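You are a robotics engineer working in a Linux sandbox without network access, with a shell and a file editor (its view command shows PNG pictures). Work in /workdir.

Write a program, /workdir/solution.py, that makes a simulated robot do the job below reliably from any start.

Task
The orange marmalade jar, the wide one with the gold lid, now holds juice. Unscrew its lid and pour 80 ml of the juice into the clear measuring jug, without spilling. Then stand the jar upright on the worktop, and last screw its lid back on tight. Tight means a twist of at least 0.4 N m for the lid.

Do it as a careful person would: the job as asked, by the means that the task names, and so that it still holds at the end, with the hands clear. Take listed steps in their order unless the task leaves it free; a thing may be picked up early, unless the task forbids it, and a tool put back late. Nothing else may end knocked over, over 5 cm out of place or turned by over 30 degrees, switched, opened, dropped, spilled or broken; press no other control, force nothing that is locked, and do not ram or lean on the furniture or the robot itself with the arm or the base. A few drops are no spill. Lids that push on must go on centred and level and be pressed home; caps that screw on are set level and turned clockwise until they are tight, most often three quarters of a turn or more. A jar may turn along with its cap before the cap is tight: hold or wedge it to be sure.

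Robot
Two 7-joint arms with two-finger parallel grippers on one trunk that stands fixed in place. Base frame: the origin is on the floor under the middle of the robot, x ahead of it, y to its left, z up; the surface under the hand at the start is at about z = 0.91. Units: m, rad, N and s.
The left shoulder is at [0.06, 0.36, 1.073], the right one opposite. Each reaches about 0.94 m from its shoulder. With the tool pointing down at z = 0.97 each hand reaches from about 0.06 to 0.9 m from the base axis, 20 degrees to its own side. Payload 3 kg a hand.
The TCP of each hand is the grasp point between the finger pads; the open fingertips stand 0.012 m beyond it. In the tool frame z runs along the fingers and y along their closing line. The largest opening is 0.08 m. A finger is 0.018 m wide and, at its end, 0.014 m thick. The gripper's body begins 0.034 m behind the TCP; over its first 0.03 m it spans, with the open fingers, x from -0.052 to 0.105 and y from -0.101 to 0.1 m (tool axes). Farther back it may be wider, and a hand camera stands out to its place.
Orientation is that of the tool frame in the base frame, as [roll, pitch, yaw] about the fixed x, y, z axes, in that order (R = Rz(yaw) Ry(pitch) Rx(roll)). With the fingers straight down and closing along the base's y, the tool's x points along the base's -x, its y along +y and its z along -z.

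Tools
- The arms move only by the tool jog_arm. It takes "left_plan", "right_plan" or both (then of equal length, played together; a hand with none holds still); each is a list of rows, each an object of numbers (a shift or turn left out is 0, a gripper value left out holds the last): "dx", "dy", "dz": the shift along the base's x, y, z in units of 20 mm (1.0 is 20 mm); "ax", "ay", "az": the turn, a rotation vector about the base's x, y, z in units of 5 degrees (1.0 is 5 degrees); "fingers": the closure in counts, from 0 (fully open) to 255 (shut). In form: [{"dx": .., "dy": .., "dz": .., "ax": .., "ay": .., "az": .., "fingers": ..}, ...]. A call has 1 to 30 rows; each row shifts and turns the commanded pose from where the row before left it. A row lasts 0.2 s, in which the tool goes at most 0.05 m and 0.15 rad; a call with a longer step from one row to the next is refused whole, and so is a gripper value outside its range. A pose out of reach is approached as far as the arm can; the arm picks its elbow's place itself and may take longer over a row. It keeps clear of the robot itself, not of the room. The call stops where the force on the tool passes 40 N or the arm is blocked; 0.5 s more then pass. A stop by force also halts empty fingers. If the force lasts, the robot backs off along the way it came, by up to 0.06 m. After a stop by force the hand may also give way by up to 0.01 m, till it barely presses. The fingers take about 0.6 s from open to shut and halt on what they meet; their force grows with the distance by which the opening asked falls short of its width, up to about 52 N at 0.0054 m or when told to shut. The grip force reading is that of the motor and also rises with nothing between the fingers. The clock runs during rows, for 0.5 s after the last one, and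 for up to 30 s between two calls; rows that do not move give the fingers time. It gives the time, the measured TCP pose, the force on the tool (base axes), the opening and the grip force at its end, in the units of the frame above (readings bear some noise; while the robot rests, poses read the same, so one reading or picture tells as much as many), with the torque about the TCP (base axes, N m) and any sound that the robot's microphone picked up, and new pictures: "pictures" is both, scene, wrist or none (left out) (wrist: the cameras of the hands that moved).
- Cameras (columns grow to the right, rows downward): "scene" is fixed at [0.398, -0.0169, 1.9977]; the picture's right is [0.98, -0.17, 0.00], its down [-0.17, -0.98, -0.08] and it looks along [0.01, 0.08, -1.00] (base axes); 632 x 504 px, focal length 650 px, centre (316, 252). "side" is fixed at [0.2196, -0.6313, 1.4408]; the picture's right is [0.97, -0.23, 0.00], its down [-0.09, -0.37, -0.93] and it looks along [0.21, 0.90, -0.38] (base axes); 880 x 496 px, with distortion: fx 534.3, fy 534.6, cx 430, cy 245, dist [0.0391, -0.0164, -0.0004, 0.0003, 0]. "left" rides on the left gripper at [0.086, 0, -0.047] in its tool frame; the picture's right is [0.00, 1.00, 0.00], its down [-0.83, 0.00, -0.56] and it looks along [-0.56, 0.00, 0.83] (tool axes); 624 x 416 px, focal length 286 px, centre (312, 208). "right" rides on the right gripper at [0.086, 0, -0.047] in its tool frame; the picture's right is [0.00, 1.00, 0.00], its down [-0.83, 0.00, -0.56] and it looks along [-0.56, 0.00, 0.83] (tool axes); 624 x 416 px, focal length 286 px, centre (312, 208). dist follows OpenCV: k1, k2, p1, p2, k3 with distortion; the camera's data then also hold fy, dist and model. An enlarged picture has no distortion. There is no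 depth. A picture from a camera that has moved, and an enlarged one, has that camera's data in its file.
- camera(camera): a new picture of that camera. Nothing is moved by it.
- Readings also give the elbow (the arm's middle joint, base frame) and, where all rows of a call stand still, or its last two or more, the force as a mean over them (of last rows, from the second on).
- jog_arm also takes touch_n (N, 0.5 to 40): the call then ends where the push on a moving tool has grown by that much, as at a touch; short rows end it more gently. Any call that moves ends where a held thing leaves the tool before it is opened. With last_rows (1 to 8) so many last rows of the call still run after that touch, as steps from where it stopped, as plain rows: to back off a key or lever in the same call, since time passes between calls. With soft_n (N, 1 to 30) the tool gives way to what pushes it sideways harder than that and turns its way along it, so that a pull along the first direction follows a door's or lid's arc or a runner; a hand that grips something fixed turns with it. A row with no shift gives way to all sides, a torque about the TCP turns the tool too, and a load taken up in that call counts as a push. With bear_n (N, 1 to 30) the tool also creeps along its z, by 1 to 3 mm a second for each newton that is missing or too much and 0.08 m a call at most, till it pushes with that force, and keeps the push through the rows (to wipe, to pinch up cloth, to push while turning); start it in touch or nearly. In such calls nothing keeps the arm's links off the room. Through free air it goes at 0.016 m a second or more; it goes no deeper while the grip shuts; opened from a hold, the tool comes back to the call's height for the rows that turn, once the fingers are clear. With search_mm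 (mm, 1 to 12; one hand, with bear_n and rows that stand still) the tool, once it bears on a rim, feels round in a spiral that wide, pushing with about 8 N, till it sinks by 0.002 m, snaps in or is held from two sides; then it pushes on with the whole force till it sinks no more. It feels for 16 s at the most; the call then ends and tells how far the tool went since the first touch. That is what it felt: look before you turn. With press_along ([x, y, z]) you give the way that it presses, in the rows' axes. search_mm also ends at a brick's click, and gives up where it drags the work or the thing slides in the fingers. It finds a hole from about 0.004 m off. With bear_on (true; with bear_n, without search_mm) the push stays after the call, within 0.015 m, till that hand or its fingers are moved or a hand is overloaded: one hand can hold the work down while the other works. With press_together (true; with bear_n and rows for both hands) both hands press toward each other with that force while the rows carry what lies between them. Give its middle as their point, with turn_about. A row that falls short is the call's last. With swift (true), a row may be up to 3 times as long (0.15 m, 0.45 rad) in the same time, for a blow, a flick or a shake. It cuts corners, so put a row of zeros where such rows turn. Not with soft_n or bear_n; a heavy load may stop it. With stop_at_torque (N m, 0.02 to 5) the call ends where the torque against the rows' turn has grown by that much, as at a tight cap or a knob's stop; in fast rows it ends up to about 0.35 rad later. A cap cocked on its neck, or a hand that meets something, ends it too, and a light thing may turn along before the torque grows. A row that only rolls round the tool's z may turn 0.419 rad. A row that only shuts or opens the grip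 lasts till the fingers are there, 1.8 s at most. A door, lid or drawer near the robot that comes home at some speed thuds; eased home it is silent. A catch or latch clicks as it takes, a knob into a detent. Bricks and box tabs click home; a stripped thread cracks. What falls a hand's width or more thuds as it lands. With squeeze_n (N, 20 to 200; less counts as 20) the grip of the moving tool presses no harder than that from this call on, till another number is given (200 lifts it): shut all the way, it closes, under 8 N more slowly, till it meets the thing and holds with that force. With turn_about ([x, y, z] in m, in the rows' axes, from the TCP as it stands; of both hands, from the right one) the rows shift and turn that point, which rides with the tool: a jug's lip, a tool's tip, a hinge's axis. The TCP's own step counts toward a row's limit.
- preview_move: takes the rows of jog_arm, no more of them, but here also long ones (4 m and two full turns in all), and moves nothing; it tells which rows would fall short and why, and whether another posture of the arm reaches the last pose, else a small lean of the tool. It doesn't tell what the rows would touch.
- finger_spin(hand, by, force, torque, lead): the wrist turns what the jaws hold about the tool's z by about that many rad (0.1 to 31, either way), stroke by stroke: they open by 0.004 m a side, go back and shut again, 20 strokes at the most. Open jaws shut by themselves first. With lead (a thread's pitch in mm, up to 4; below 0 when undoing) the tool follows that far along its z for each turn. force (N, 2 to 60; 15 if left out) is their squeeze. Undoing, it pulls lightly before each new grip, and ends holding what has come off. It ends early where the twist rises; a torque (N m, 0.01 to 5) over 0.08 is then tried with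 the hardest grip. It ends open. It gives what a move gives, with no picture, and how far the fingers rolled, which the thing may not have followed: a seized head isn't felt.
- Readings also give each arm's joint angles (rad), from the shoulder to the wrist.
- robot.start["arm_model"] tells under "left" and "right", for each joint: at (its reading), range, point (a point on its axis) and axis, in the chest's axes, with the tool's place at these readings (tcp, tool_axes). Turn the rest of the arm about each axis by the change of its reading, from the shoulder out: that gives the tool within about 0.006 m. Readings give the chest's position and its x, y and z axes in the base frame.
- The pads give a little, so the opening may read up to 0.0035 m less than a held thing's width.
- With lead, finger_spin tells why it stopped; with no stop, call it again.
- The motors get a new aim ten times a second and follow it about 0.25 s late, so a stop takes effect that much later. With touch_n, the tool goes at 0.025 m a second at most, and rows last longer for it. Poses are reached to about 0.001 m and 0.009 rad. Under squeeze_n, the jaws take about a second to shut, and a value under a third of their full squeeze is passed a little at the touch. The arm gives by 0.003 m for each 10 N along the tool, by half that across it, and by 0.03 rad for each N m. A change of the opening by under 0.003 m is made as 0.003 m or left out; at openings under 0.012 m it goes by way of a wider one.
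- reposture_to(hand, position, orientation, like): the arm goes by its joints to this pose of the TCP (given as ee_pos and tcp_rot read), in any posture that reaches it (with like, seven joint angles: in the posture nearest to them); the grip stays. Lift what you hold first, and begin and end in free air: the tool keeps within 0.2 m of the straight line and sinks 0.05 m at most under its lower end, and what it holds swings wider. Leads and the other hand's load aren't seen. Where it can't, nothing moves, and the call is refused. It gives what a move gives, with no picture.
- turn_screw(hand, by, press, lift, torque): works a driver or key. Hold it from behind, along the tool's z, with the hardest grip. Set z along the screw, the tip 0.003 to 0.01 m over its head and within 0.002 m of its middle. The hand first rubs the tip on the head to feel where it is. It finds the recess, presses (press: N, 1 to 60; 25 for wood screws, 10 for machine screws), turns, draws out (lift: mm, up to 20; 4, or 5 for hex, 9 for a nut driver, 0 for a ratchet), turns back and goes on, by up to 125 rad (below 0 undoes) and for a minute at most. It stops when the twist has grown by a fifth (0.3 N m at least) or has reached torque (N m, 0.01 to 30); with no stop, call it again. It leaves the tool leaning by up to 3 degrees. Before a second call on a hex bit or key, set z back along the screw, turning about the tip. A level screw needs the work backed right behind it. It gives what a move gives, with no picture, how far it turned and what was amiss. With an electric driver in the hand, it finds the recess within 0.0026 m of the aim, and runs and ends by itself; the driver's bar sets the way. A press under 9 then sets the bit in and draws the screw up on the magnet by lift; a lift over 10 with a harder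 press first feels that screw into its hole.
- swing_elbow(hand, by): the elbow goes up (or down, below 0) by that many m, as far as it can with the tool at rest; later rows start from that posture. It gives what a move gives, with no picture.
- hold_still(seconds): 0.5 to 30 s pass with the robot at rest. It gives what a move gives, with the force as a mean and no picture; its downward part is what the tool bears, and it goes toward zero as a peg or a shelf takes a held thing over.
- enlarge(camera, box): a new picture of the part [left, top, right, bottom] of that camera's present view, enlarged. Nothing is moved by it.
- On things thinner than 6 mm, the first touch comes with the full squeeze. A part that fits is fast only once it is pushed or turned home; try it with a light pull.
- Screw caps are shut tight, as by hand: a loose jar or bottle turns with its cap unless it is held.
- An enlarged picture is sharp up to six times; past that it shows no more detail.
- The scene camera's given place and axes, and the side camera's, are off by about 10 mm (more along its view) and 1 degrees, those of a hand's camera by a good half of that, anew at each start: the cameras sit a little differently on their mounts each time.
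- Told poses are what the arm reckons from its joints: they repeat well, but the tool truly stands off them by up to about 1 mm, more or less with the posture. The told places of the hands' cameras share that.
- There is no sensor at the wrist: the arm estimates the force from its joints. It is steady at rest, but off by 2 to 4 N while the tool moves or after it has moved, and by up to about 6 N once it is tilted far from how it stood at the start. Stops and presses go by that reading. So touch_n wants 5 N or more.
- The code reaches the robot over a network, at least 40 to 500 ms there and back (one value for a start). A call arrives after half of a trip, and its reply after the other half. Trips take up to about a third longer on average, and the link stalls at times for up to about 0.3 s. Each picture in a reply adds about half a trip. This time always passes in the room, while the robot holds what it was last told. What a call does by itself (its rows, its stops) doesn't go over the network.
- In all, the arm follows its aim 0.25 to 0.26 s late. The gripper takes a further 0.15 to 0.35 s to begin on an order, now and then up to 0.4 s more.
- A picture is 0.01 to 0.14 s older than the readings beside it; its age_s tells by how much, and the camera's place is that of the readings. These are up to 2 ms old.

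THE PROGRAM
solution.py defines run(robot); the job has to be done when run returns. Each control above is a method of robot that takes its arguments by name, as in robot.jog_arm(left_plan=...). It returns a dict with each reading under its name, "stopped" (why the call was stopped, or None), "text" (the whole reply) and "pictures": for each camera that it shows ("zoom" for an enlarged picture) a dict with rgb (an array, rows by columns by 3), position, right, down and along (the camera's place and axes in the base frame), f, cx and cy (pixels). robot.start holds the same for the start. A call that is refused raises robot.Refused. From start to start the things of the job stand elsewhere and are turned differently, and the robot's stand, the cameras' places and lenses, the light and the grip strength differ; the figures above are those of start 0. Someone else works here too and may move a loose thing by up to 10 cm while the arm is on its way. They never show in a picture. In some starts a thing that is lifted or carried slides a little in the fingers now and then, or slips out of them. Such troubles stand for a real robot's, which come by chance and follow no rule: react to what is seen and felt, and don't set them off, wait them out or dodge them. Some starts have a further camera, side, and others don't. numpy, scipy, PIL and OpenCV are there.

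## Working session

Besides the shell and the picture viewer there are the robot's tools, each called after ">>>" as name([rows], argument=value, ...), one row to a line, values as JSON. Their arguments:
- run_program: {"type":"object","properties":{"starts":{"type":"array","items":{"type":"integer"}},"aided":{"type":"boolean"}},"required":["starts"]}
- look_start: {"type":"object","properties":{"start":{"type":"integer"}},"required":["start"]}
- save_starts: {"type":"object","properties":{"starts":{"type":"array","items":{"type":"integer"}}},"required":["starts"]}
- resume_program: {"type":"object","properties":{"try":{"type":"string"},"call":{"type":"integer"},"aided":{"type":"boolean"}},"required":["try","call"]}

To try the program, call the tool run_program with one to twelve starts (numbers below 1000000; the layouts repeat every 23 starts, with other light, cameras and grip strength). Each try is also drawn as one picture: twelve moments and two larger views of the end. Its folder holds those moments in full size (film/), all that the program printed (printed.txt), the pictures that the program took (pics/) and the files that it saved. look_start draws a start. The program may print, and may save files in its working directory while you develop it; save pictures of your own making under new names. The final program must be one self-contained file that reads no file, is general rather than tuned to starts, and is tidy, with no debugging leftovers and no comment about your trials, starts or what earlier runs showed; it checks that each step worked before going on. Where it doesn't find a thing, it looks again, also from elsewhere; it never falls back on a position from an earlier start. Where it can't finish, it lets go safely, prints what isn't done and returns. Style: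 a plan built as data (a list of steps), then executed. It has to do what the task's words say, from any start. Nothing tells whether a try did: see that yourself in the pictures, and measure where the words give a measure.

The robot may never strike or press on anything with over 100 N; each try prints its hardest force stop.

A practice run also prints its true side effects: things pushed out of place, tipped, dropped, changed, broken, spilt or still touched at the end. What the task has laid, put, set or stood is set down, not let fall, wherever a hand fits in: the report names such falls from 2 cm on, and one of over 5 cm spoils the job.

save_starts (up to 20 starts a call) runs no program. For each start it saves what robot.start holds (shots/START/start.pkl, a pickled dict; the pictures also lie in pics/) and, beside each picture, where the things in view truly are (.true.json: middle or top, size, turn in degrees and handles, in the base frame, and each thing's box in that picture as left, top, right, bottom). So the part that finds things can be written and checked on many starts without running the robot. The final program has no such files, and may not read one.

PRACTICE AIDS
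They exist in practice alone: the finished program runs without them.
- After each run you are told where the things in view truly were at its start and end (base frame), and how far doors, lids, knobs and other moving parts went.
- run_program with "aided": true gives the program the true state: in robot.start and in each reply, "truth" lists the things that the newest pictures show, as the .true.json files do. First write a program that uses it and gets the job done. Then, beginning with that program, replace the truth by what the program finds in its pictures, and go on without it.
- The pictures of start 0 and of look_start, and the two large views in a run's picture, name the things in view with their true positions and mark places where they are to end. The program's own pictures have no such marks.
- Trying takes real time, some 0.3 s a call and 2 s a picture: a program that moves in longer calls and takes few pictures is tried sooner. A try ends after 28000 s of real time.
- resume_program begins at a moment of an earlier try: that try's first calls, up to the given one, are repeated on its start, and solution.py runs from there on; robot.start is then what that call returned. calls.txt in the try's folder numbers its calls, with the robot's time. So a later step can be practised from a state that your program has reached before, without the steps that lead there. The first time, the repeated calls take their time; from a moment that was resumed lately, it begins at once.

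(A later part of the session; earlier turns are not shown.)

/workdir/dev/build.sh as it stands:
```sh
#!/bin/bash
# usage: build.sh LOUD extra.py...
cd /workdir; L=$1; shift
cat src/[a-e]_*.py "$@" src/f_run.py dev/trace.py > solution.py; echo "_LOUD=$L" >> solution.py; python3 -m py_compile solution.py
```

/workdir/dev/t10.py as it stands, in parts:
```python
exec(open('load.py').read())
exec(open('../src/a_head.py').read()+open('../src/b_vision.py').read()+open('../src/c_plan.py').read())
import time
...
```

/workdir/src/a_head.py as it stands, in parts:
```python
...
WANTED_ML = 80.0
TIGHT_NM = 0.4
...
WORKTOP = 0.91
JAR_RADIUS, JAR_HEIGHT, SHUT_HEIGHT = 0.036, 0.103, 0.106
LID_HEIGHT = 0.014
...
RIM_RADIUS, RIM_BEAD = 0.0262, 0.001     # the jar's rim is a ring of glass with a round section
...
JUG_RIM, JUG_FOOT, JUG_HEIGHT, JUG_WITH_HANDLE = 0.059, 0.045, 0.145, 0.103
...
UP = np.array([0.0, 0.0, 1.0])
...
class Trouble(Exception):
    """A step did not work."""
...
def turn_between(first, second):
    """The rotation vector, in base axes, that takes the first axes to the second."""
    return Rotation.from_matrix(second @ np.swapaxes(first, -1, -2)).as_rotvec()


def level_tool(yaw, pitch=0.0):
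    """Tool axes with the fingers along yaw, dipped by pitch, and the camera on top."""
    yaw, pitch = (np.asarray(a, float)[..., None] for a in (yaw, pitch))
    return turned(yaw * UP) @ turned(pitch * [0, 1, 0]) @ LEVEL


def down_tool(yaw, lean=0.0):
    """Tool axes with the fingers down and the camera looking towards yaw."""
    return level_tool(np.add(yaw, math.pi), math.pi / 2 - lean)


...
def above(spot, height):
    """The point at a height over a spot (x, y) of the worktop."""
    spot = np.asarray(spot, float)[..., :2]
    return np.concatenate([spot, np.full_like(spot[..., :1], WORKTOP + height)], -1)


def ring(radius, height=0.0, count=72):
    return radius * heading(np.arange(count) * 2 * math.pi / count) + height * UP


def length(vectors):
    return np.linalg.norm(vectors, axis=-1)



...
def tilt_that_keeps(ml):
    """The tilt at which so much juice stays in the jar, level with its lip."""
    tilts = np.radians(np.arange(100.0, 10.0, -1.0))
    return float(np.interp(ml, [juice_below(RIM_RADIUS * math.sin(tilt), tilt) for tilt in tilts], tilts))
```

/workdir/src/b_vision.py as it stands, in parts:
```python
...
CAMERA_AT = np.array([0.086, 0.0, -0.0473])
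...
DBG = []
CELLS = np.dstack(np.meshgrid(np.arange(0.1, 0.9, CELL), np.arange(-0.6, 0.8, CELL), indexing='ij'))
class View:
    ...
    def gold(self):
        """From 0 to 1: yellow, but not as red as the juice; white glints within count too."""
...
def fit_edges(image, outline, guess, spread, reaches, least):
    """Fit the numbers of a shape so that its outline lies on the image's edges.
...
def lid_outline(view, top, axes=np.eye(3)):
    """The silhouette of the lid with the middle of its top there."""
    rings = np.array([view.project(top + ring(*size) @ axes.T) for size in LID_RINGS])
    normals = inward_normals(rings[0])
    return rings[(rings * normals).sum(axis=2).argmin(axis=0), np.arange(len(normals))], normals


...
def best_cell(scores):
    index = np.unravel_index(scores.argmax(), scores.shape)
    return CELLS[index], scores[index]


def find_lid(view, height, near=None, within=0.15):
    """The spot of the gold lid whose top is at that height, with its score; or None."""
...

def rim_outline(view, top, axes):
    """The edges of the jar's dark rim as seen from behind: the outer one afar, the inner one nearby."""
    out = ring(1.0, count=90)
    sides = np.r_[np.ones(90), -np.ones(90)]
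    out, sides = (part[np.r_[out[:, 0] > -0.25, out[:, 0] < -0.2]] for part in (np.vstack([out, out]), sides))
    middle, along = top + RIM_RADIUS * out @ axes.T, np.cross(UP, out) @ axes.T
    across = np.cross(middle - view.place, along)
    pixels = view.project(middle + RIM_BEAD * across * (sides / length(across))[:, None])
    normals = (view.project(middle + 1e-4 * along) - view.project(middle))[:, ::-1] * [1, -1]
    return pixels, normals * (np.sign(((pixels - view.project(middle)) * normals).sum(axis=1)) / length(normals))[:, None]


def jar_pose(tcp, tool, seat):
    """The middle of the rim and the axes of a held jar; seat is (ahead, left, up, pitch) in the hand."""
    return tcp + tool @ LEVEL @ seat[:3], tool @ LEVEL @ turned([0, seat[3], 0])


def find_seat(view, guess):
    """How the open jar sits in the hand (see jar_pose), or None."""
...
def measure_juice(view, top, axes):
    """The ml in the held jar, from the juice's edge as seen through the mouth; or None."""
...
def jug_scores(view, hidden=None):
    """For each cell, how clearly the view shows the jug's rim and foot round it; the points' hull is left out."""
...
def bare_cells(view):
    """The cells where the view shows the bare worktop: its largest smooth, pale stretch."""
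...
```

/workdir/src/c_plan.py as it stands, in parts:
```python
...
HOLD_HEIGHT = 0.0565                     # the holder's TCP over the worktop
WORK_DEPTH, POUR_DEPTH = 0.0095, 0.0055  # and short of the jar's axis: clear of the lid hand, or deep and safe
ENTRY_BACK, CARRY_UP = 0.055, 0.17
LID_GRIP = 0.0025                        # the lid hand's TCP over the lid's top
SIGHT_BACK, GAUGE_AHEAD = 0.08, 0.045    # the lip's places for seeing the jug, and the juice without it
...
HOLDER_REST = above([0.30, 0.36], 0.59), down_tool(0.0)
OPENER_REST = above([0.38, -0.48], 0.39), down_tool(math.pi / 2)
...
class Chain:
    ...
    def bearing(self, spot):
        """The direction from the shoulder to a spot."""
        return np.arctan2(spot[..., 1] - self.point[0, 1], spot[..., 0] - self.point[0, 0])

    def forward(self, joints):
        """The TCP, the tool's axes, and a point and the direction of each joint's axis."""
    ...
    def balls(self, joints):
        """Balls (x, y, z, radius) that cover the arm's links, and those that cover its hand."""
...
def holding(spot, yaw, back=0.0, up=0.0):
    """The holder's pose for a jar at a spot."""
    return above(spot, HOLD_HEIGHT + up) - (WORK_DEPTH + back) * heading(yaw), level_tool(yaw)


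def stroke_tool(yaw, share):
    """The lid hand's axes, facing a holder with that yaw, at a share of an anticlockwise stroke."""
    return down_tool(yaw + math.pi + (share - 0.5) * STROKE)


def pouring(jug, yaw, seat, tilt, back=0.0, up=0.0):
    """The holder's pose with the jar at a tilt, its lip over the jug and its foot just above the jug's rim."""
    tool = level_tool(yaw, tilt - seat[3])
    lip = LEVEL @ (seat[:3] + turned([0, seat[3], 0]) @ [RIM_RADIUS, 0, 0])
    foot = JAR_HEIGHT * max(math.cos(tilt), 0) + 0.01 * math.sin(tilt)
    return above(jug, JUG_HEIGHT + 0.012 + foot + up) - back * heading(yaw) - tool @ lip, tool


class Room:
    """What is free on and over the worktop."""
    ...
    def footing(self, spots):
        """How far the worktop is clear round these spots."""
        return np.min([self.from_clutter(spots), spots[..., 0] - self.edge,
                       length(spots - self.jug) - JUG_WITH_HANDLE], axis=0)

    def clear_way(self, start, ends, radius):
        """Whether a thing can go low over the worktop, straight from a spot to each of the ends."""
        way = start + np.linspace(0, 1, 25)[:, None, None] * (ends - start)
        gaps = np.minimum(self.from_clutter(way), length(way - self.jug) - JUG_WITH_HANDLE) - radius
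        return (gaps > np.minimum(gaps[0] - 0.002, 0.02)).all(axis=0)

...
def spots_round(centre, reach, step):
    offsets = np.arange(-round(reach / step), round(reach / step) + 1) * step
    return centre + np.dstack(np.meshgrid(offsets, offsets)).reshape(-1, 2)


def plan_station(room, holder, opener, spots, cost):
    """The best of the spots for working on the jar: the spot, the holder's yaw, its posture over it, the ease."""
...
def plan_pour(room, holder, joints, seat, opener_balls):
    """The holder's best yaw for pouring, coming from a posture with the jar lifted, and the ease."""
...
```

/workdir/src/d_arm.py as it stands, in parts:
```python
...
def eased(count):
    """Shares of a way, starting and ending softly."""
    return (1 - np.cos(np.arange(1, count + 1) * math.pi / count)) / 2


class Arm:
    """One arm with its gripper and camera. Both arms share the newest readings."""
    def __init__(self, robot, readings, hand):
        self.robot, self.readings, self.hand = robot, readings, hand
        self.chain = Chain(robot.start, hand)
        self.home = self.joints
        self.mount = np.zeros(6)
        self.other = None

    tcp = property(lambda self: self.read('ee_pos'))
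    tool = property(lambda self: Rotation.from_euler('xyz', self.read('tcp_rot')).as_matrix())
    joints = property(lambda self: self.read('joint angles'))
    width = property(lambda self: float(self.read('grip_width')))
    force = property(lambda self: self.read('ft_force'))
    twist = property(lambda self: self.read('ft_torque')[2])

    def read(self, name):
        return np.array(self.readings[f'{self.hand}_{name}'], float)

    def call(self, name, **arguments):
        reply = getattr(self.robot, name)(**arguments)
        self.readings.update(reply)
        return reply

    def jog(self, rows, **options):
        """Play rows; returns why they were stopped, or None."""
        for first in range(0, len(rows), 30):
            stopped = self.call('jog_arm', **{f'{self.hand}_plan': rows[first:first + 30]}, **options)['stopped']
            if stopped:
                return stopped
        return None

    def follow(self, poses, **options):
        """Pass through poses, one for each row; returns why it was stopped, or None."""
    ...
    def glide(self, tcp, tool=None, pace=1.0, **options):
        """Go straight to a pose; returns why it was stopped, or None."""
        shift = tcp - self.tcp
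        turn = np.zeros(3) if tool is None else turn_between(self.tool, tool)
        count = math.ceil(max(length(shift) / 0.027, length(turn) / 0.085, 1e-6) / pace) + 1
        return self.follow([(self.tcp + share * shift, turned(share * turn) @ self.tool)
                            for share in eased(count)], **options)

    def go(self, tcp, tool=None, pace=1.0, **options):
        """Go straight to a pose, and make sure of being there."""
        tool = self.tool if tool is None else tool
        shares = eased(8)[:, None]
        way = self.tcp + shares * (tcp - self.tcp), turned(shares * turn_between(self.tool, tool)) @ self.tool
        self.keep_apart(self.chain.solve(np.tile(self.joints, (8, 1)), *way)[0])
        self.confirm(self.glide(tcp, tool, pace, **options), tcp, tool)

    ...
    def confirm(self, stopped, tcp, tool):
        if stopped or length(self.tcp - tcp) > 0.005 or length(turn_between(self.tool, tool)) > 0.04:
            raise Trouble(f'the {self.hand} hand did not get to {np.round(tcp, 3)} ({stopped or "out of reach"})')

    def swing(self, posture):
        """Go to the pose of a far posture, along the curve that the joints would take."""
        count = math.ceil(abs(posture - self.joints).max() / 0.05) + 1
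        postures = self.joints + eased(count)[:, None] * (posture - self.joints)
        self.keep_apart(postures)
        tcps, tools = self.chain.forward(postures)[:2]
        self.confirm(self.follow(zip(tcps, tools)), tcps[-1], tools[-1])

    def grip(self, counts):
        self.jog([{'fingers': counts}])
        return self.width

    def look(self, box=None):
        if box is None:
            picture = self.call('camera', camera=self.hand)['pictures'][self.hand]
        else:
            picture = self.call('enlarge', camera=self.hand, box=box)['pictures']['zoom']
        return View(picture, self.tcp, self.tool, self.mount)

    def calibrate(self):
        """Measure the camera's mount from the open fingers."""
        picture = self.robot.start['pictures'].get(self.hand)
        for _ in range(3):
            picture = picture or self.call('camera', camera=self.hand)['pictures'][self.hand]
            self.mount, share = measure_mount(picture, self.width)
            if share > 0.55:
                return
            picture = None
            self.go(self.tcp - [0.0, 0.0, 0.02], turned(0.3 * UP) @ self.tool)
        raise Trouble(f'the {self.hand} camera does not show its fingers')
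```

```bash
cd /workdir; python3 - <<'EOF'
p='src/d_arm.py'; s=open(p).read()
s=s.replace('''    def grip(self, counts):
        self.jog([{'fingers': counts}])
        return self.width
''','''    def grip(self, counts):
        self.jog([{'fingers': counts}])
        return self.width

    def set_down(self, height):
        """Lower what the hand holds till it stands, expecting that with the TCP at a height over the worktop."""
        target = above(self.tcp, height)
        if self.tcp[2] > target[2] + 0.03:
            self.go(target + 0.025 * UP, pace=0.5)
        for _ in range(4):
            before = self.tcp[2]
            stopped = self.glide(target - 0.008 * UP, pace=0.2, touch_n=6)
            if not self.holds or not stopped:
                break
            if self.tcp[2] < target[2] + 0.003 or self.tcp[2] > before - 0.0015:
                return
        raise Trouble(f'the {self.hand} hand ' + ('found nothing to set its load on' if self.holds else 'lost its load'))

    def rise(self, height):
        """Go straight up to a height over the worktop, unless the TCP is higher."""
        if self.tcp[2] < WORKTOP + height:
            self.go(above(self.tcp, height), pace=0.5)

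    def wait(self, seconds):
        self.call('hold_still', seconds=seconds)
''')
s=s.replace('''    twist = property(lambda self: self.read('ft_torque')[2])
''','''    twist = property(lambda self: self.read('ft_torque')[2])
    holds = property(lambda self: self.width > 0.05 and self.read('grasp_force') > 15)
''')
s=s.replace("        self.home = self.joints\n","")
s=s.replace('''    def swing(self, posture):''','''    def pass_through(self, poses):
        """Pass through poses, and make sure of being at the last."""
        self.confirm(self.follow(poses), *poses[-1])

    def swing(self, posture):''')
s=s.replace('''        tcps, tools = self.chain.forward(postures)[:2]
        self.confirm(self.follow(zip(tcps, tools)), tcps[-1], tools[-1])
''','''        self.pass_through(list(zip(*self.chain.forward(postures)[:2])))
''')
open(p,'w').write(s)
p='src/c_plan.py'; s=open(p).read()
s+='''

def plan_lid_place(room, opener, joints, spots, cost, jar, holder_balls):
    """The best of the spots for laying down or picking up the lid: the spot, the lid hand's yaw, the ease."""
    yaws = np.radians(np.arange(30, 211, 15))
    spots, cost, yaw = np.repeat(spots, len(yaws), 0), np.repeat(cost, len(yaws)), np.tile(yaws, len(spots))
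    glass = [[[*above(jar, height), JAR_RADIUS + 0.005] for height in (0.025, 0.05, 0.08)]]
    others = np.hstack([*holder_balls, glass])
    poses = [(above(spots, LID_HEIGHT + lift), down_tool(yaw)) for lift in (0.14, 0.07, 0.0)]
    ease = room.ease(opener, np.tile(joints, (len(yaw), 1)), poses, (others, others))[1]
    best = (ease.clip(None, 1.2) - cost - 0.03 * abs(yaw - math.radians(150))).argmax()
    return spots[best], yaw[best], ease[best]
'''
open(p,'w').write(s)
p='src/b_vision.py'; s=open(p).read()
s=s.replace('''def rim_outline(''','''def locate_lid(view, guess):
    """The middle of the top of a level lid that is close to the camera and near the guess; or None."""
    top, share = fit_edges(view.gold(), lambda top: lid_outline(view, top), guess, np.full(3, 0.005),
                           (20, 10, 5, 3), 0.06)
    DBG[:] = top, share
    return top if share > 0.5 else None


def rim_outline(''')
open(p,'w').write(s)
EOF
cat > src/e_job.py <<'EOF'

# ---------------------------------------------------------------- the job

OPEN, AJAR, SHUT = 0, 20, 255
SURVEYS = [([0.29, 0.27], [0.29, -0.09]), ([0.37, 0.37], [0.37, 0.0]),   # places of the left and right camera
           ([0.42, 0.12], [0.40, -0.26]), ([0.25, 0.33], [0.48, -0.08])]
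SURVEY_HEIGHT, SURVEY_LEAN = 0.51, math.radians(14)
LID_CARRY = 0.16
RISE_PER_STROKE, LOOSE_RISE = 0.0011, 0.004
GAUGE_TILT, TILT_EXTRA = math.radians(20), math.radians(0.5)
TIGHTEN_NM = 1.6 * TIGHT_NM


def seen(thing, name):
    if thing is None:
        raise Trouble(f'{name} is not to be seen where it was')
    return thing


class Job:
    """The steps, and what is known so far."""

    def __init__(self, robot):
        readings = dict(robot.start)
        self.holder, self.opener = Arm(robot, readings, 'left'), Arm(robot, readings, 'right')
        self.holder.other, self.opener.other = self.opener, self.holder
        self.room = self.jar = self.lid = None   # spots on the worktop
        self.yaw = self.posture = self.top_posture = None
        self.seat = self.aim = self.shut_lid = None
        self.full_ml, self.poured_ml = None, 0.0

    # ------------------------------------------------------------ finding and holding the jar

    def calibrate(self):
        self.holder.calibrate()
        self.opener.calibrate()

    def survey(self):
        """Find the jar, the jug and the free worktop, looking from more places till they are clear."""
        tool = down_tool(0.0, SURVEY_LEAN)
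        bare, lids, rings = False, [], []
        for places in SURVEYS:
            moves = list(zip((self.holder, self.opener), above(places, SURVEY_HEIGHT) - tool @ CAMERA_AT))
            for arm, tcp in sorted(moves, key=lambda move: -abs(move[1][1] - move[0].other.tcp[1])):
                arm.go(tcp, tool)
            for view in (self.holder.look(), self.opener.look()):
                bare |= bare_cells(view)
                lids.append(find_lid(view, SHUT_HEIGHT))
                rings.append(jug_scores(view))
            if len(lids) < 4 or not any(lids):
                continue
            self.jar = max(filter(None, lids), key=lambda lid: lid[1])[0]
            scores = np.sort(rings, axis=0)[-2:].mean(axis=0) * (length(CELLS - self.jar) > JAR_RADIUS + JUG_FOOT)
            jug, score = best_cell(scores)
            rival = scores[length(CELLS - jug) > 0.04].max()
            debug('survey', self.jar, jug, score, rival)
            if score > 1.35 * rival:
                self.room = Room(bare, self.jar, jug)
                return
        raise Trouble('the jug was not found' if any(lids) else 'the jar was not found')

    def choose_station(self, carried_low):
        """The spot, near the jar's, where both hands can best work on it; sets the holder's yaw for it."""
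        spots = spots_round(np.array([0.42, -0.06]), 0.3, 0.03)
        spots = np.vstack([self.jar, spots[(self.room.footing(spots) > JAR_RADIUS + 0.02) & (spots[:, 0] < 0.56)]])
        way = length(spots - self.jar)
        cost = way + 0.2 * (way > 0) + 0.3 * carried_low * ~self.room.clear_way(self.jar, spots, JAR_RADIUS)
        station, self.yaw, self.posture, ease = plan_station(
            self.room, self.holder.chain, self.opener.chain, spots, cost)
        debug('station', station, np.degrees(self.yaw), ease)
        if ease < 0.2:
            raise Trouble('there is no room to work on the jar')
        return station

    def take_lid(self, spot, height, tool):
        """Home in on the lid from above and grip it. Returns its spot."""
        for lift in (0.14, 0.04):
            self.opener.go(above(spot, height + lift), tool)
            spot = seen(find_lid(self.opener.look(), height, spot, 0.03), 'the lid')[0]
        self.opener.go(above(spot, height + 0.025), tool)
        self.opener.go(above(spot, height + LID_GRIP), tool, touch_n=10)
        if not 0.056 < self.opener.grip(SHUT) < 0.063:
            raise Trouble('the lid is not in the fingers')
        return spot

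    def make_room(self):
        """Carry the shut jar by its lid to where both hands can work on it, if it does not stand there."""
        arm, station = self.opener, self.choose_station(True)
        if length(station - self.jar) < 1e-6:
            return
        lift = 0.02 if self.room.clear_way(self.jar, station[None], JAR_RADIUS)[0] else JUG_HEIGHT + 0.02
        stops = above(np.linspace(self.jar, station, 5), SHUT_HEIGHT + LID_GRIP)
        yaws = arm.chain.bearing(self.jar) + np.radians(np.arange(-80, 81, 10))
        poses = [(np.tile(stop, (len(yaws), 1)), down_tool(yaws)) for stop in stops]
        ease = self.room.ease(arm.chain, np.tile(arm.joints, (len(yaws), 1)), poses)[1]
        yaw = yaws[(ease.clip(None, 1.5) - 0.1 * abs(yaws - yaws.mean() + 0.4)).argmax()]
        self.holder.go(*HOLDER_REST)
        self.take_lid(self.jar, SHUT_HEIGHT, down_tool(yaw))
        arm.go(arm.tcp + lift * UP, pace=0.5)
        arm.go(stops[-1] + lift * UP, pace=0.6)
        arm.set_down(SHUT_HEIGHT + LID_GRIP)
        arm.grip(OPEN)
        arm.rise(SHUT_HEIGHT + 0.05)
        self.jar = seen(find_lid(arm.look(), SHUT_HEIGHT, station, 0.02), 'the jar')[0]
        arm.rise(0.3)

    def hold_jar(self):
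        """Take the jar from the side, looking at it all the way."""
        arm = self.holder
        self.opener.go(*OPENER_REST)
        self.top_posture = arm.joints
        arm.swing(self.posture)
        for up in (0.06, 0.0):
            self.jar = seen(find_lid(arm.look(), SHUT_HEIGHT, self.jar, 0.015), 'the jar')[0]
            arm.go(*holding(self.jar, self.yaw, ENTRY_BACK, up))
        self.jar = seen(locate_lid(arm.look(), above(self.jar, SHUT_HEIGHT)), 'the jar')[:2]
        debug('close', *DBG)
        arm.go(*holding(self.jar, self.yaw, 0.04))
        arm.go(*holding(self.jar, self.yaw), pace=0.4, touch_n=10)
        self.grip_jar()

    def grip_jar(self):
        if not 0.067 < self.holder.grip(SHUT) < 0.074:
            raise Trouble('the jar is not in the fingers')

    # ------------------------------------------------------------ opening

    def find_loose_lid(self):
        """Whether the lid is on the jar; if it lies on the worktop instead, its spot is noted."""
        arm = self.opener
        if self.lid is None:
            views = [(above(self.jar, 0.33), stroke_tool(self.yaw, 0))]
        else:
            views = [(above(self.lid, 0.33), down_tool(math.radians(120)))]
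        views += [(above(self.jar + shift, 0.42), down_tool(math.radians(yaw)))
                  for shift, yaw in (([0.05, -0.15], 110), ([0.15, -0.05], 170), ([0.05, 0.0], 60))]
        for pose in views:
            arm.go(*pose)
            view = arm.look()
            if self.holder.tcp[2] < WORKTOP + 0.07 and find_lid(view, SHUT_HEIGHT, self.jar, 0.012):
                self.lid = None
                return True
            found = find_lid(view, LID_HEIGHT)
            if found:
                self.lid = found[0]
                return False
        raise Trouble('the lid was not found')

    def unscrew(self):
        """Turn the lid, stroke by stroke, till it follows a light pull, and lift it."""
        arm = self.opener
        axis = self.take_lid(self.jar, SHUT_HEIGHT, stroke_tool(self.yaw, 0))
        if self.seat is None:
            self.shut_lid = seen(locate_lid(self.holder.look(), above(self.jar, SHUT_HEIGHT)), 'the lid')
            debug('shut lid', *DBG, arm.tcp, self.holder.tcp)
            self.shut_grip = above(axis, SHUT_HEIGHT + LID_GRIP)
        grip = above(axis, SHUT_HEIGHT + LID_GRIP)
        for stroke in range(9):
            arm.pass_through([(grip + share * RISE_PER_STROKE * UP, stroke_tool(self.yaw, share)) for share in eased(18)])
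            grip = grip + RISE_PER_STROKE * (stroke < 4) * UP
            debug('stroke', arm.tcp, arm.force, self.holder.twist)
            if stroke >= 2:
                height = arm.tcp[2]
                arm.jog([{'dz': 0.05}] * 3)
                debug('pull', arm.tcp[2] - height, arm.force)
                if arm.tcp[2] - height > 0.0017:
                    arm.go(grip + 0.02 * UP, touch_n=8)
                    arm.rise(LID_CARRY)
                    return
                arm.jog([{'dz': -0.15}])
            arm.grip(AJAR)
            arm.go(grip, stroke_tool(self.yaw, 0))
            arm.grip(SHUT)
        raise Trouble('the lid does not come off')

    def open_jar(self):
        """Unscrew the lid and lay it on the worktop."""
        arm = self.opener
        if self.find_loose_lid():
            self.unscrew()
            spots = spots_round(self.jar - [0, 0.2], 0.21, 0.03)
            spots = spots[(self.room.footing(spots) > 0.06) & (length(spots - self.jar) > 0.13)]
            spot, yaw, ease = plan_lid_place(self.room, arm.chain, arm.joints, spots, length(spots - self.jar),
                                             self.jar, self.holder.balls())
            debug('park', spot, np.degrees(yaw), ease)
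            arm.go(above(spot, LID_CARRY), down_tool(yaw), pace=0.7)
            self.lid = spot
            arm.set_down(LID_HEIGHT + LID_GRIP)
            arm.grip(OPEN)
        self.clear_opener()
        guess = np.array([WORK_DEPTH, 0, JAR_HEIGHT - HOLD_HEIGHT - RIM_BEAD, 0])
        self.seat = seen(find_seat(self.holder.look(), guess), 'the rim')
        self.pitch_bias, self.seat[3] = self.seat[3], 0.0
        rim = jar_pose(self.holder.tcp, self.holder.tool, self.seat)[0]
        self.shut_lid, self.shut_grip = self.shut_lid - rim, self.shut_grip - rim
        debug('seat', self.seat, self.pitch_bias, self.shut_lid, self.shut_grip)

    # ------------------------------------------------------------ pouring

    def check_seat(self):
        """See how the jar sits in the hand now. Returns the view, the middle of the rim and the jar's axes."""
        view = self.holder.look()
        seat = seen(find_seat(view, self.seat + [0, 0, 0, self.pitch_bias]), 'the rim')
        pitch = seat[3] - self.pitch_bias
        self.seat = np.r_[seat[:3], pitch * (abs(pitch) > 0.015)]
        debug('seat', 1000 * seat)
        return view, *jar_pose(view.tcp, view.tool, self.seat)

    def regrip(self, depth):
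        """Let the jar stand free, and take it again that far short of its axis."""
        arm = self.holder
        arm.grip(OPEN)
        self.jar = self.check_seat()[1][:2]
        arm.go(*holding(self.jar, self.yaw, depth - WORK_DEPTH), touch_n=10)
        self.grip_jar()
        self.seat = np.array([depth, 0, JAR_HEIGHT - HOLD_HEIGHT - RIM_BEAD, 0])
        return self.check_seat()[1]

    def tip(self, degrees_per_s, *aim):
        """Bring the jar smoothly to a tilt, with its lip so far back from the jug's axis and so much higher."""
        change = np.array(aim) - self.aim
        seconds = max(math.degrees(abs(change[0])) / degrees_per_s, length(change[1:]) / 0.05, 0.5)
        self.holder.pass_through([pouring(self.room.jug, self.pour_yaw, self.seat, *(self.aim + share * change))
                                  for share in eased(math.ceil(5 * seconds))])
        self.aim = np.array(aim)

    def tilt(self):
        return self.seat[3] - math.asin(self.holder.tool[2, 2])

    def gauge(self):
        """The ml in the jar."""
        for seconds in (1.5, 2, 3):
            self.holder.wait(seconds)
            ml = measure_juice(*self.check_seat())
            debug('gauge', ml, *DBG)
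            if ml is not None:
                return ml
        raise Trouble('the juice is not to be seen')

    def sight_jug(self):
        """Where the holder's camera sees the jug near its known spot, and how clearly."""
        view, top, axes = self.check_seat()
        fingers = view.tcp + np.array([(0, y, z) for y in (-0.07, 0.07) for z in (0.012, -0.03)]) @ view.tool.T
        scores = jug_scores(view, np.vstack([top + ring(RIM_RADIUS + 0.003) @ axes.T, fingers]))
        found = best_cell(scores * (length(CELLS - self.room.jug) < 0.13))
        debug('jug', *found)
        return found

    def come_to_jug(self):
        """Carry the jar to the jug's near side, following the jug if it stands elsewhere now."""
        arm = self.holder
        for _ in range(4):
            self.pour_yaw, ease = plan_pour(self.room, arm.chain, arm.joints, self.seat, self.opener.balls())
            debug('pour yaw', np.degrees(self.pour_yaw), ease)
            if ease < 0.1:
                raise Trouble('there is no room to pour')
            self.aim = np.array([GAUGE_TILT, SIGHT_BACK, 0.04])
            arm.go(*pouring(self.room.jug, self.pour_yaw, self.seat, *self.aim), pace=0.4)
            if self.full_ml is None:
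                self.full_ml = self.gauge()
            self.tip(15, min(self.dry_tilt() - math.radians(5), math.radians(50)), SIGHT_BACK, 0.04)
            jug, score = self.sight_jug()
            if score > 0.4 and length(jug - self.room.jug) < 0.012:
                self.room.jug = jug
                return
            self.tip(15, GAUGE_TILT, SIGHT_BACK, 0.04)
            self.room.jug = jug
        raise Trouble('the jug is not to be seen')

    def dry_tilt(self):
        """A tilt at which the juice is still well short of the lip."""
        return tilt_that_keeps(self.full_ml - self.poured_ml) - math.radians(8)

    def pour_to(self, tilt):
        """Tip the jar slowly to a tilt, let it run till it stops, and come back. Returns the tilt reached."""
        self.tip(15, self.dry_tilt(), 0.0, 0.0)
        jug, score = self.sight_jug()
        if score < 0.25 or length(jug - self.room.jug) > 0.012:
            raise Trouble('the jug is not under the jar')
        self.tip(4, tilt - math.radians(1), 0.0, 0.0)
        self.tip(1, self.aim[0] + tilt - self.tilt(), 0.0, 0.0)
        self.holder.wait(4)
        reached = self.tilt()
        self.holder.look()
        self.tip(15, math.radians(45), 0.0, 0.0)
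        self.tip(15, GAUGE_TILT, -GAUGE_AHEAD, 0.04)
        return reached

    def pour(self):
        """Pour most of the juice, measure, and pour what is missing."""
        if self.poured_ml > WANTED_ML - 3:
            return
        if self.full_ml is None or self.holder.tcp[2] < WORKTOP + 0.07:
            self.regrip(POUR_DEPTH)
        self.holder.rise(HOLD_HEIGHT + CARRY_UP)
        self.come_to_jug()
        if self.full_ml < WANTED_ML + 5:
            raise Trouble('there is too little juice in the jar')
        extra = TILT_EXTRA
        for share in (0.75, 1, 1, 1, 1):
            reached = self.pour_to(tilt_that_keeps(self.full_ml - share * WANTED_ML) + extra)
            left = self.gauge()
            self.poured_ml = self.full_ml - left
            debug('POURED', self.poured_ml, 'full', self.full_ml, 'tilt', np.degrees(reached), 'extra', np.degrees(reached - tilt_that_keeps(left)))
            if self.poured_ml > WANTED_ML - 3:
                return
            extra += (0.5 if share < 1 else 1) * (reached - tilt_that_keeps(left) - extra)
        raise Trouble('the juice does not run')

    def stand_jar(self):
        """Stand the jar on the worktop again and hold it for the lid."""
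        arm = self.holder
        if arm.tcp[2] > WORKTOP + 0.07:
            arm.go(*holding(self.jar, self.yaw, POUR_DEPTH - WORK_DEPTH, CARRY_UP + 0.03), pace=0.4)
            self.check_seat()
            arm.go(arm.tcp, level_tool(self.yaw, -self.seat[3]))
            arm.set_down(JAR_HEIGHT - RIM_BEAD - self.seat[2])
            debug('stood', arm.tcp, arm.force)
        self.regrip(WORK_DEPTH)

    # ------------------------------------------------------------ shutting

    def shut_jar(self):
        """Set the lid on the jar and screw it tight."""
        arm = self.opener
        rim = self.check_seat()[1]
        if self.find_loose_lid():
            self.unscrew()
        else:
            _, yaw, ease = plan_lid_place(self.room, arm.chain, arm.joints, self.lid[None], [0], self.jar,
                                          self.holder.balls())
            debug('fetch', self.lid, np.degrees(yaw), ease)
            if ease < 0.1:
                raise Trouble('the lid is out of reach')
            self.lid = self.take_lid(self.lid, LID_HEIGHT, down_tool(yaw))
            arm.rise(LID_CARRY)
        top, grip, hover = rim + self.shut_lid, rim + self.shut_grip, 0.019 * UP
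        arm.go(above(grip, LID_CARRY), stroke_tool(self.yaw, 1), pace=0.7)
        self.lid = None
        arm.go(grip + hover, pace=0.5, touch_n=8)
        off = seen(locate_lid(self.holder.look(), top + hover), 'the lid') - top - (arm.tcp - grip)
        debug('lid off by', 1000 * off, DBG[1])
        arm.go(grip + hover - off)
        arm.set_down(grip[2] - WORKTOP + LOOSE_RISE - off[2])
        debug('on neck', 1000 * (arm.tcp - grip))
        self.tighten(grip + (arm.tcp[2] + off[2] - grip[2]) * UP)
        off = seen(locate_lid(self.holder.look(), top), 'the lid') - top
        debug('shut off by', 1000 * off, DBG[1])
        if off[2] > 0.0018:
            raise Trouble('the lid is not screwed home')

    def tighten(self, grip):
        """Turn the lid clockwise, bearing lightly on it, till the holder feels the twist."""
        arm = self.opener
        for _ in range(10):
            arm.grip(AJAR)
            slack = self.holder.twist
            arm.go(grip, stroke_tool(self.yaw, 1))
            if not 0.056 < arm.grip(SHUT) < 0.063:
                raise Trouble('the lid is not in the fingers')
            stopped = arm.follow([(arm.tcp, stroke_tool(self.yaw, 1 - share)) for share in eased(24)],
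                                 bear_n=5, stop_at_torque=TIGHTEN_NM - 0.1)
            grip = above(grip, arm.tcp[2] - WORKTOP)
            debug('turned', arm.tcp, np.degrees(turn_between(arm.tool, stroke_tool(self.yaw, 1))[2]), slack - self.holder.twist, arm.twist, (stopped or '')[:80])
            while stopped and slack - self.holder.twist < TIGHTEN_NM:
                if turn_between(stroke_tool(self.yaw, 0), arm.tool)[2] < 0:
                    break
                stopped = not arm.jog([{'az': -0.2}] * 3)
                debug('nudged', slack - self.holder.twist, arm.twist)
            if slack - self.holder.twist >= TIGHTEN_NM:
                return
        raise Trouble('the lid does not get tight')

    # ------------------------------------------------------------ letting go

    def clear_opener(self):
        arm = self.opener
        if arm.holds:
            arm.glide(above(arm.tcp, 0.01), pace=0.3, touch_n=6)
        arm.grip(OPEN)
        arm.rise(0.25)
        arm.go(*OPENER_REST)

    def clear_hands(self):
        """Let go of everything, setting it down first, and take both hands away."""
        arm = self.holder
        self.clear_opener()
        if self.top_posture is None:
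            return
        if arm.holds and arm.tcp[2] > WORKTOP + 0.07:
            self.stand_jar()
        arm.grip(OPEN)
        if arm.tcp[2] < WORKTOP + HOLD_HEIGHT + 0.07:
            arm.go(*holding(self.jar, self.yaw, ENTRY_BACK, arm.tcp[2] - WORKTOP - HOLD_HEIGHT), pace=0.5)
        arm.rise(HOLD_HEIGHT + CARRY_UP)

    def start_over(self):
        self.clear_hands()
        if self.top_posture is not None:
            self.holder.swing(self.top_posture)
            self.top_posture = None

    def level_jar(self):
        if not self.holder.holds:
            raise Trouble('the open jar has left the hand')
        if self.aim is not None and self.tilt() > GAUGE_TILT + 0.05:
            self.tip(15, GAUGE_TILT, 0.0, 0.04)
EOF
cat > src/f_run.py <<'EOF'


# What is to be done, how, what to do when that fails, and how many steps to go back then.
PLAN = [
    ("measure the cameras' mounts", Job.calibrate, Job.start_over, 0),
    ('find the jar and the jug', Job.survey, Job.start_over, 0),
    ('make room round the jar', Job.make_room, Job.start_over, 1),
    ('hold the jar', Job.hold_jar, Job.start_over, 2),
    ('unscrew the lid', Job.open_jar, Job.clear_opener, 0),
    ('pour 80 ml into the jug', Job.pour, Job.level_jar, 0),
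    ('stand the jar upright', Job.stand_jar, Job.level_jar, 0),
    ('screw the lid on tight', Job.shut_jar, Job.clear_opener, 0),
    ('take the hands away', Job.clear_hands, Job.clear_opener, 0),
]
TRIES = 6


def run(robot):
    job, index, failures = Job(robot), 0, [0] * len(PLAN)
    try:
        while index < len(PLAN):
            aim, act, undo, back = PLAN[index]
            debug('==', aim, job.holder.readings['t'])
            try:
                act(job)
                index += 1
            except (Trouble, robot.Refused) as trouble:
                print(f'Could not {aim}: {trouble}.')
                failures[index] += 1
                if failures[index] == TRIES:
                    raise
                undo(job)
                index -= back
    except (Trouble, robot.Refused) as trouble:
        print(f'Giving up: {trouble}. Not done:', '; '.join(step[0] for step in PLAN[index:]))
        try:
            job.clear_hands()
        except (Trouble, robot.Refused) as trouble:
            print(f'The hands stay where they are: {trouble}.')
    else:
        print(f'Done: {job.poured_ml:.0f} ml poured, and the jar is shut.')
EOF
cat > dev/trace.py <<'EOF'

import pickle as _pk, traceback as _tb, builtins as _bi
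np.set_printoptions(precision=4, suppress=True, linewidth=170)
class _Traced:
    def __init__(s, r): s._r=r; s.start=r.start; s.Refused=r.Refused; s.log=[('start',{},r.start)]; s.seen={}
    def __getattr__(s, n):
        def f(**k):
            o=getattr(s._r,n)(**k); s.log.append((n,k,o))
            return o
        return f
_run=run
def run(robot):
    global print, debug
    t=_Traced(robot); lines=[]
    def debug(*a):
        lines.append('[%d] '%(len(t.log)-1)+' '.join(('%.4g'%x if isinstance(x,(float,np.floating)) else str(x)) for x in a))
        if _LOUD: _bi.print(lines[-1])
    def print(*a):
        debug(*a)
        if not _LOUD: _bi.print(lines[-1][:170])
    try: _run(t)
    except Exception: lines.append(_tb.format_exc()); _bi.print(lines[-1].strip().split("\n")[-1][:200])
    open('log.txt','w').write('\n'.join(lines)+'\n')
    _pk.dump(t.log,open('trace.pkl','wb'))
EOF
dev/build.sh False; du -sh runs; df -h . | tail -1
```

```text
581M	runs
/dev/vda        252G  2.2G   79G   3% /
```

>>> run_program(starts=[11], aided=true)

```text
start 11: the program ran to its end; ended at 320 s after 153 calls; force stops 1, the hardest at 40 N; side effects: none; picture: runs/026_start11/film.png
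truly, at the start (base frame, m): orange marmalade jar middle [0.275, -0.057, 0.961], turned -105.0 degrees; measuring jug middle [0.323, 0.103, 0.982], turned -21.0 degrees; main worktop top [0.69, 0.186, 0.91], turned 90.0 degrees; blender plug middle [0.58, 0.247, 0.978], turned 0.0 degrees; lid middle [0.565, -0.223, 1.004], turned 110.0 degrees; lid middle [0.275, -0.057, 1.009], turned -105.0 degrees; spice jar middle [0.565, -0.223, 0.96], turned 110.0 degrees
truly, at the end (base frame, m): orange marmalade jar middle [0.301, -0.119, 0.961], turned -111.0 degrees; measuring jug middle [0.323, 0.103, 0.982], turned -21.0 degrees; main worktop top [0.69, 0.186, 0.91], turned 90.0 degrees; lid middle [0.301, -0.119, 1.01], turned -113.0 degrees; lid middle [0.565, -0.223, 1.004], turned 110.0 degrees; spice jar middle [0.565, -0.223, 0.96], turned 110.0 degrees; front right burner knob middle [0.567, -0.515, 0.926], turned to 230.0 degrees (shut 0.0, open 245.0); back right burner knob middle [0.567, -0.615, 0.926], turned to 0.0 degrees (shut 0.0, open 245.0)
truly, parts that move: blender rotor turns from 0 (shut) to 360 (open) degrees: 0 at the start, 0 to 0 on the way, 0 at the end; front right burner knob turns from 0 (shut) to 245 (open) degrees: 230 at the start, 230 to 230 on the way, 230 at the end; back right burner knob turns from 0 (shut) to 245 (open) degrees: 0 at the start, 0 to 0 on the way, 0 at the end
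[153] Done: 78 ml poured, and the jar is shut.
```

```bash
cd /workdir; ls runs | tail -5; cat runs/026_start11/log.txt | head -150; wc -l src/*.py
```

```text
023_start5
024_start18
024_start5
025_start18
026_start11
[0] == measure the cameras' mounts 0
[0] == find the jar and the jug 0
[8] survey [ 0.2753 -0.0566] [0.306 0.11 ] 0.6276 0.3221
[8] == make room round the jar 9.6
[8] station [ 0.3  -0.12] -6.435 1.006
[23] == hold the jar 36.8
[31] close [ 0.3039 -0.1191  1.0165] 0.9722
[34] == unscrew the lid 60.5
[44] shut lid [ 0.3034 -0.1192  1.0173] 0.8472 [ 0.3015 -0.119   1.0187] [ 0.2942 -0.1182  0.9664]
[45] stroke [ 0.3016 -0.1191  1.0195] [-0.5 -0.4  1.6] 0.2
[49] stroke [ 0.3017 -0.1187  1.0207] [-1.6  1.6  0.3] 0.12
[53] stroke [ 0.3017 -0.1193  1.0218] [-4.3  1.5  1.1] -0.06
[54] pull 0.0037 [-1.9  1.2  1.5]
[56] park [ 0.4239 -0.1991] 135 1.257
[64] seat [0.0094 0.0001 0.0454 0.    ] 0.002497 [-0.0003 -0.0002  0.0057] [-0.002  -0.0001  0.0069]
[64] == pour 80 ml into the jug 127.6
[66] seat [ 9.4451  0.1296 45.3689  2.6987]
[69] seat [ 5.5457 -0.0074 45.53    9.8192]
[70] pour yaw 24.54 1.406
[73] seat [ 5.1668 -0.005  45.5257 -0.2616]
[73] gauge 151.9 0.05325 1
[75] seat [ 5.9147  0.0118 44.8736 -9.1731]
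[75] jug [0.312 0.108] 0.6634
[77] seat [  5.9509   0.0836  44.8099 -12.8403]
[77] jug [0.308 0.108] 0.5551
[85] seat [ 5.27   -0.0397 45.4954 -2.2206]
[85] gauge 89.93 0.06893 0.8889
[85] POURED 62.02 full 151.9 tilt 75.94 extra 1.099
[87] seat [ 5.6461 -0.0183 45.0703 -7.3355]
[87] jug [0.312 0.11 ] 0.5803
[95] seat [ 5.1595 -0.0159 45.5544 -0.8488]
[95] gauge 76.51 0.07299 0.8444
[95] POURED 75.44 full 151.9 tilt 79.17 extra 1.951
[97] seat [ 5.5509 -0.1041 45.131  -6.6941]
[97] jug [0.31  0.112] 0.6039
[105] seat [ 5.147  -0.0221 45.5609 -1.2832]
[105] gauge 73.67 0.07346 0.8444
[105] POURED 78.27 full 151.9 tilt 79.4 extra 1.665
[105] == stand the jar upright 216.1
[107] seat [ 5.1132 -0.0989 45.6541  1.2363]
[110] stood [ 0.2986 -0.1179  0.9662] [-0.5 -1.  -2.1]
[112] seat [ 5.7857 -0.745  45.7032 13.7275]
[115] seat [ 9.5081  0.2417 45.4014  2.8921]
[115] == screw the lid on tight 233.5
[116] seat [ 9.5083  0.2426 45.393   2.4822]
[118] fetch [ 0.4232 -0.1944] 135 1.246
[129] lid off by [-0.2175 -0.7256 -1.348 ] 0.7639
[131] on neck [0.2472 0.3485 3.428 ]
[135] turned [ 0.3019 -0.1187  1.0198] 90.07 -0.06 0.02 
[139] turned [ 0.3013 -0.1185  1.0189] 90.19 -0.08 -0.05 
[143] turned [ 0.3018 -0.1191  1.0182] 86.87 0.04 -0.1 stopped in row 23 (right hand): the torque grew by the amount asked; the command
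[144] nudged 0.63 0.61
[145] nudged 0.71 0.68
[146] shut off by [-0.4038 -0.3207  0.3475] 0.875
[146] == take the hands away 303.2
[153] Done: 78 ml poured, and the jar is shut.
   91 src/a_head.py
  274 src/b_vision.py
  197 src/c_plan.py
  135 src/d_arm.py
  407 src/e_job.py
   41 src/f_run.py
 1145 total
```

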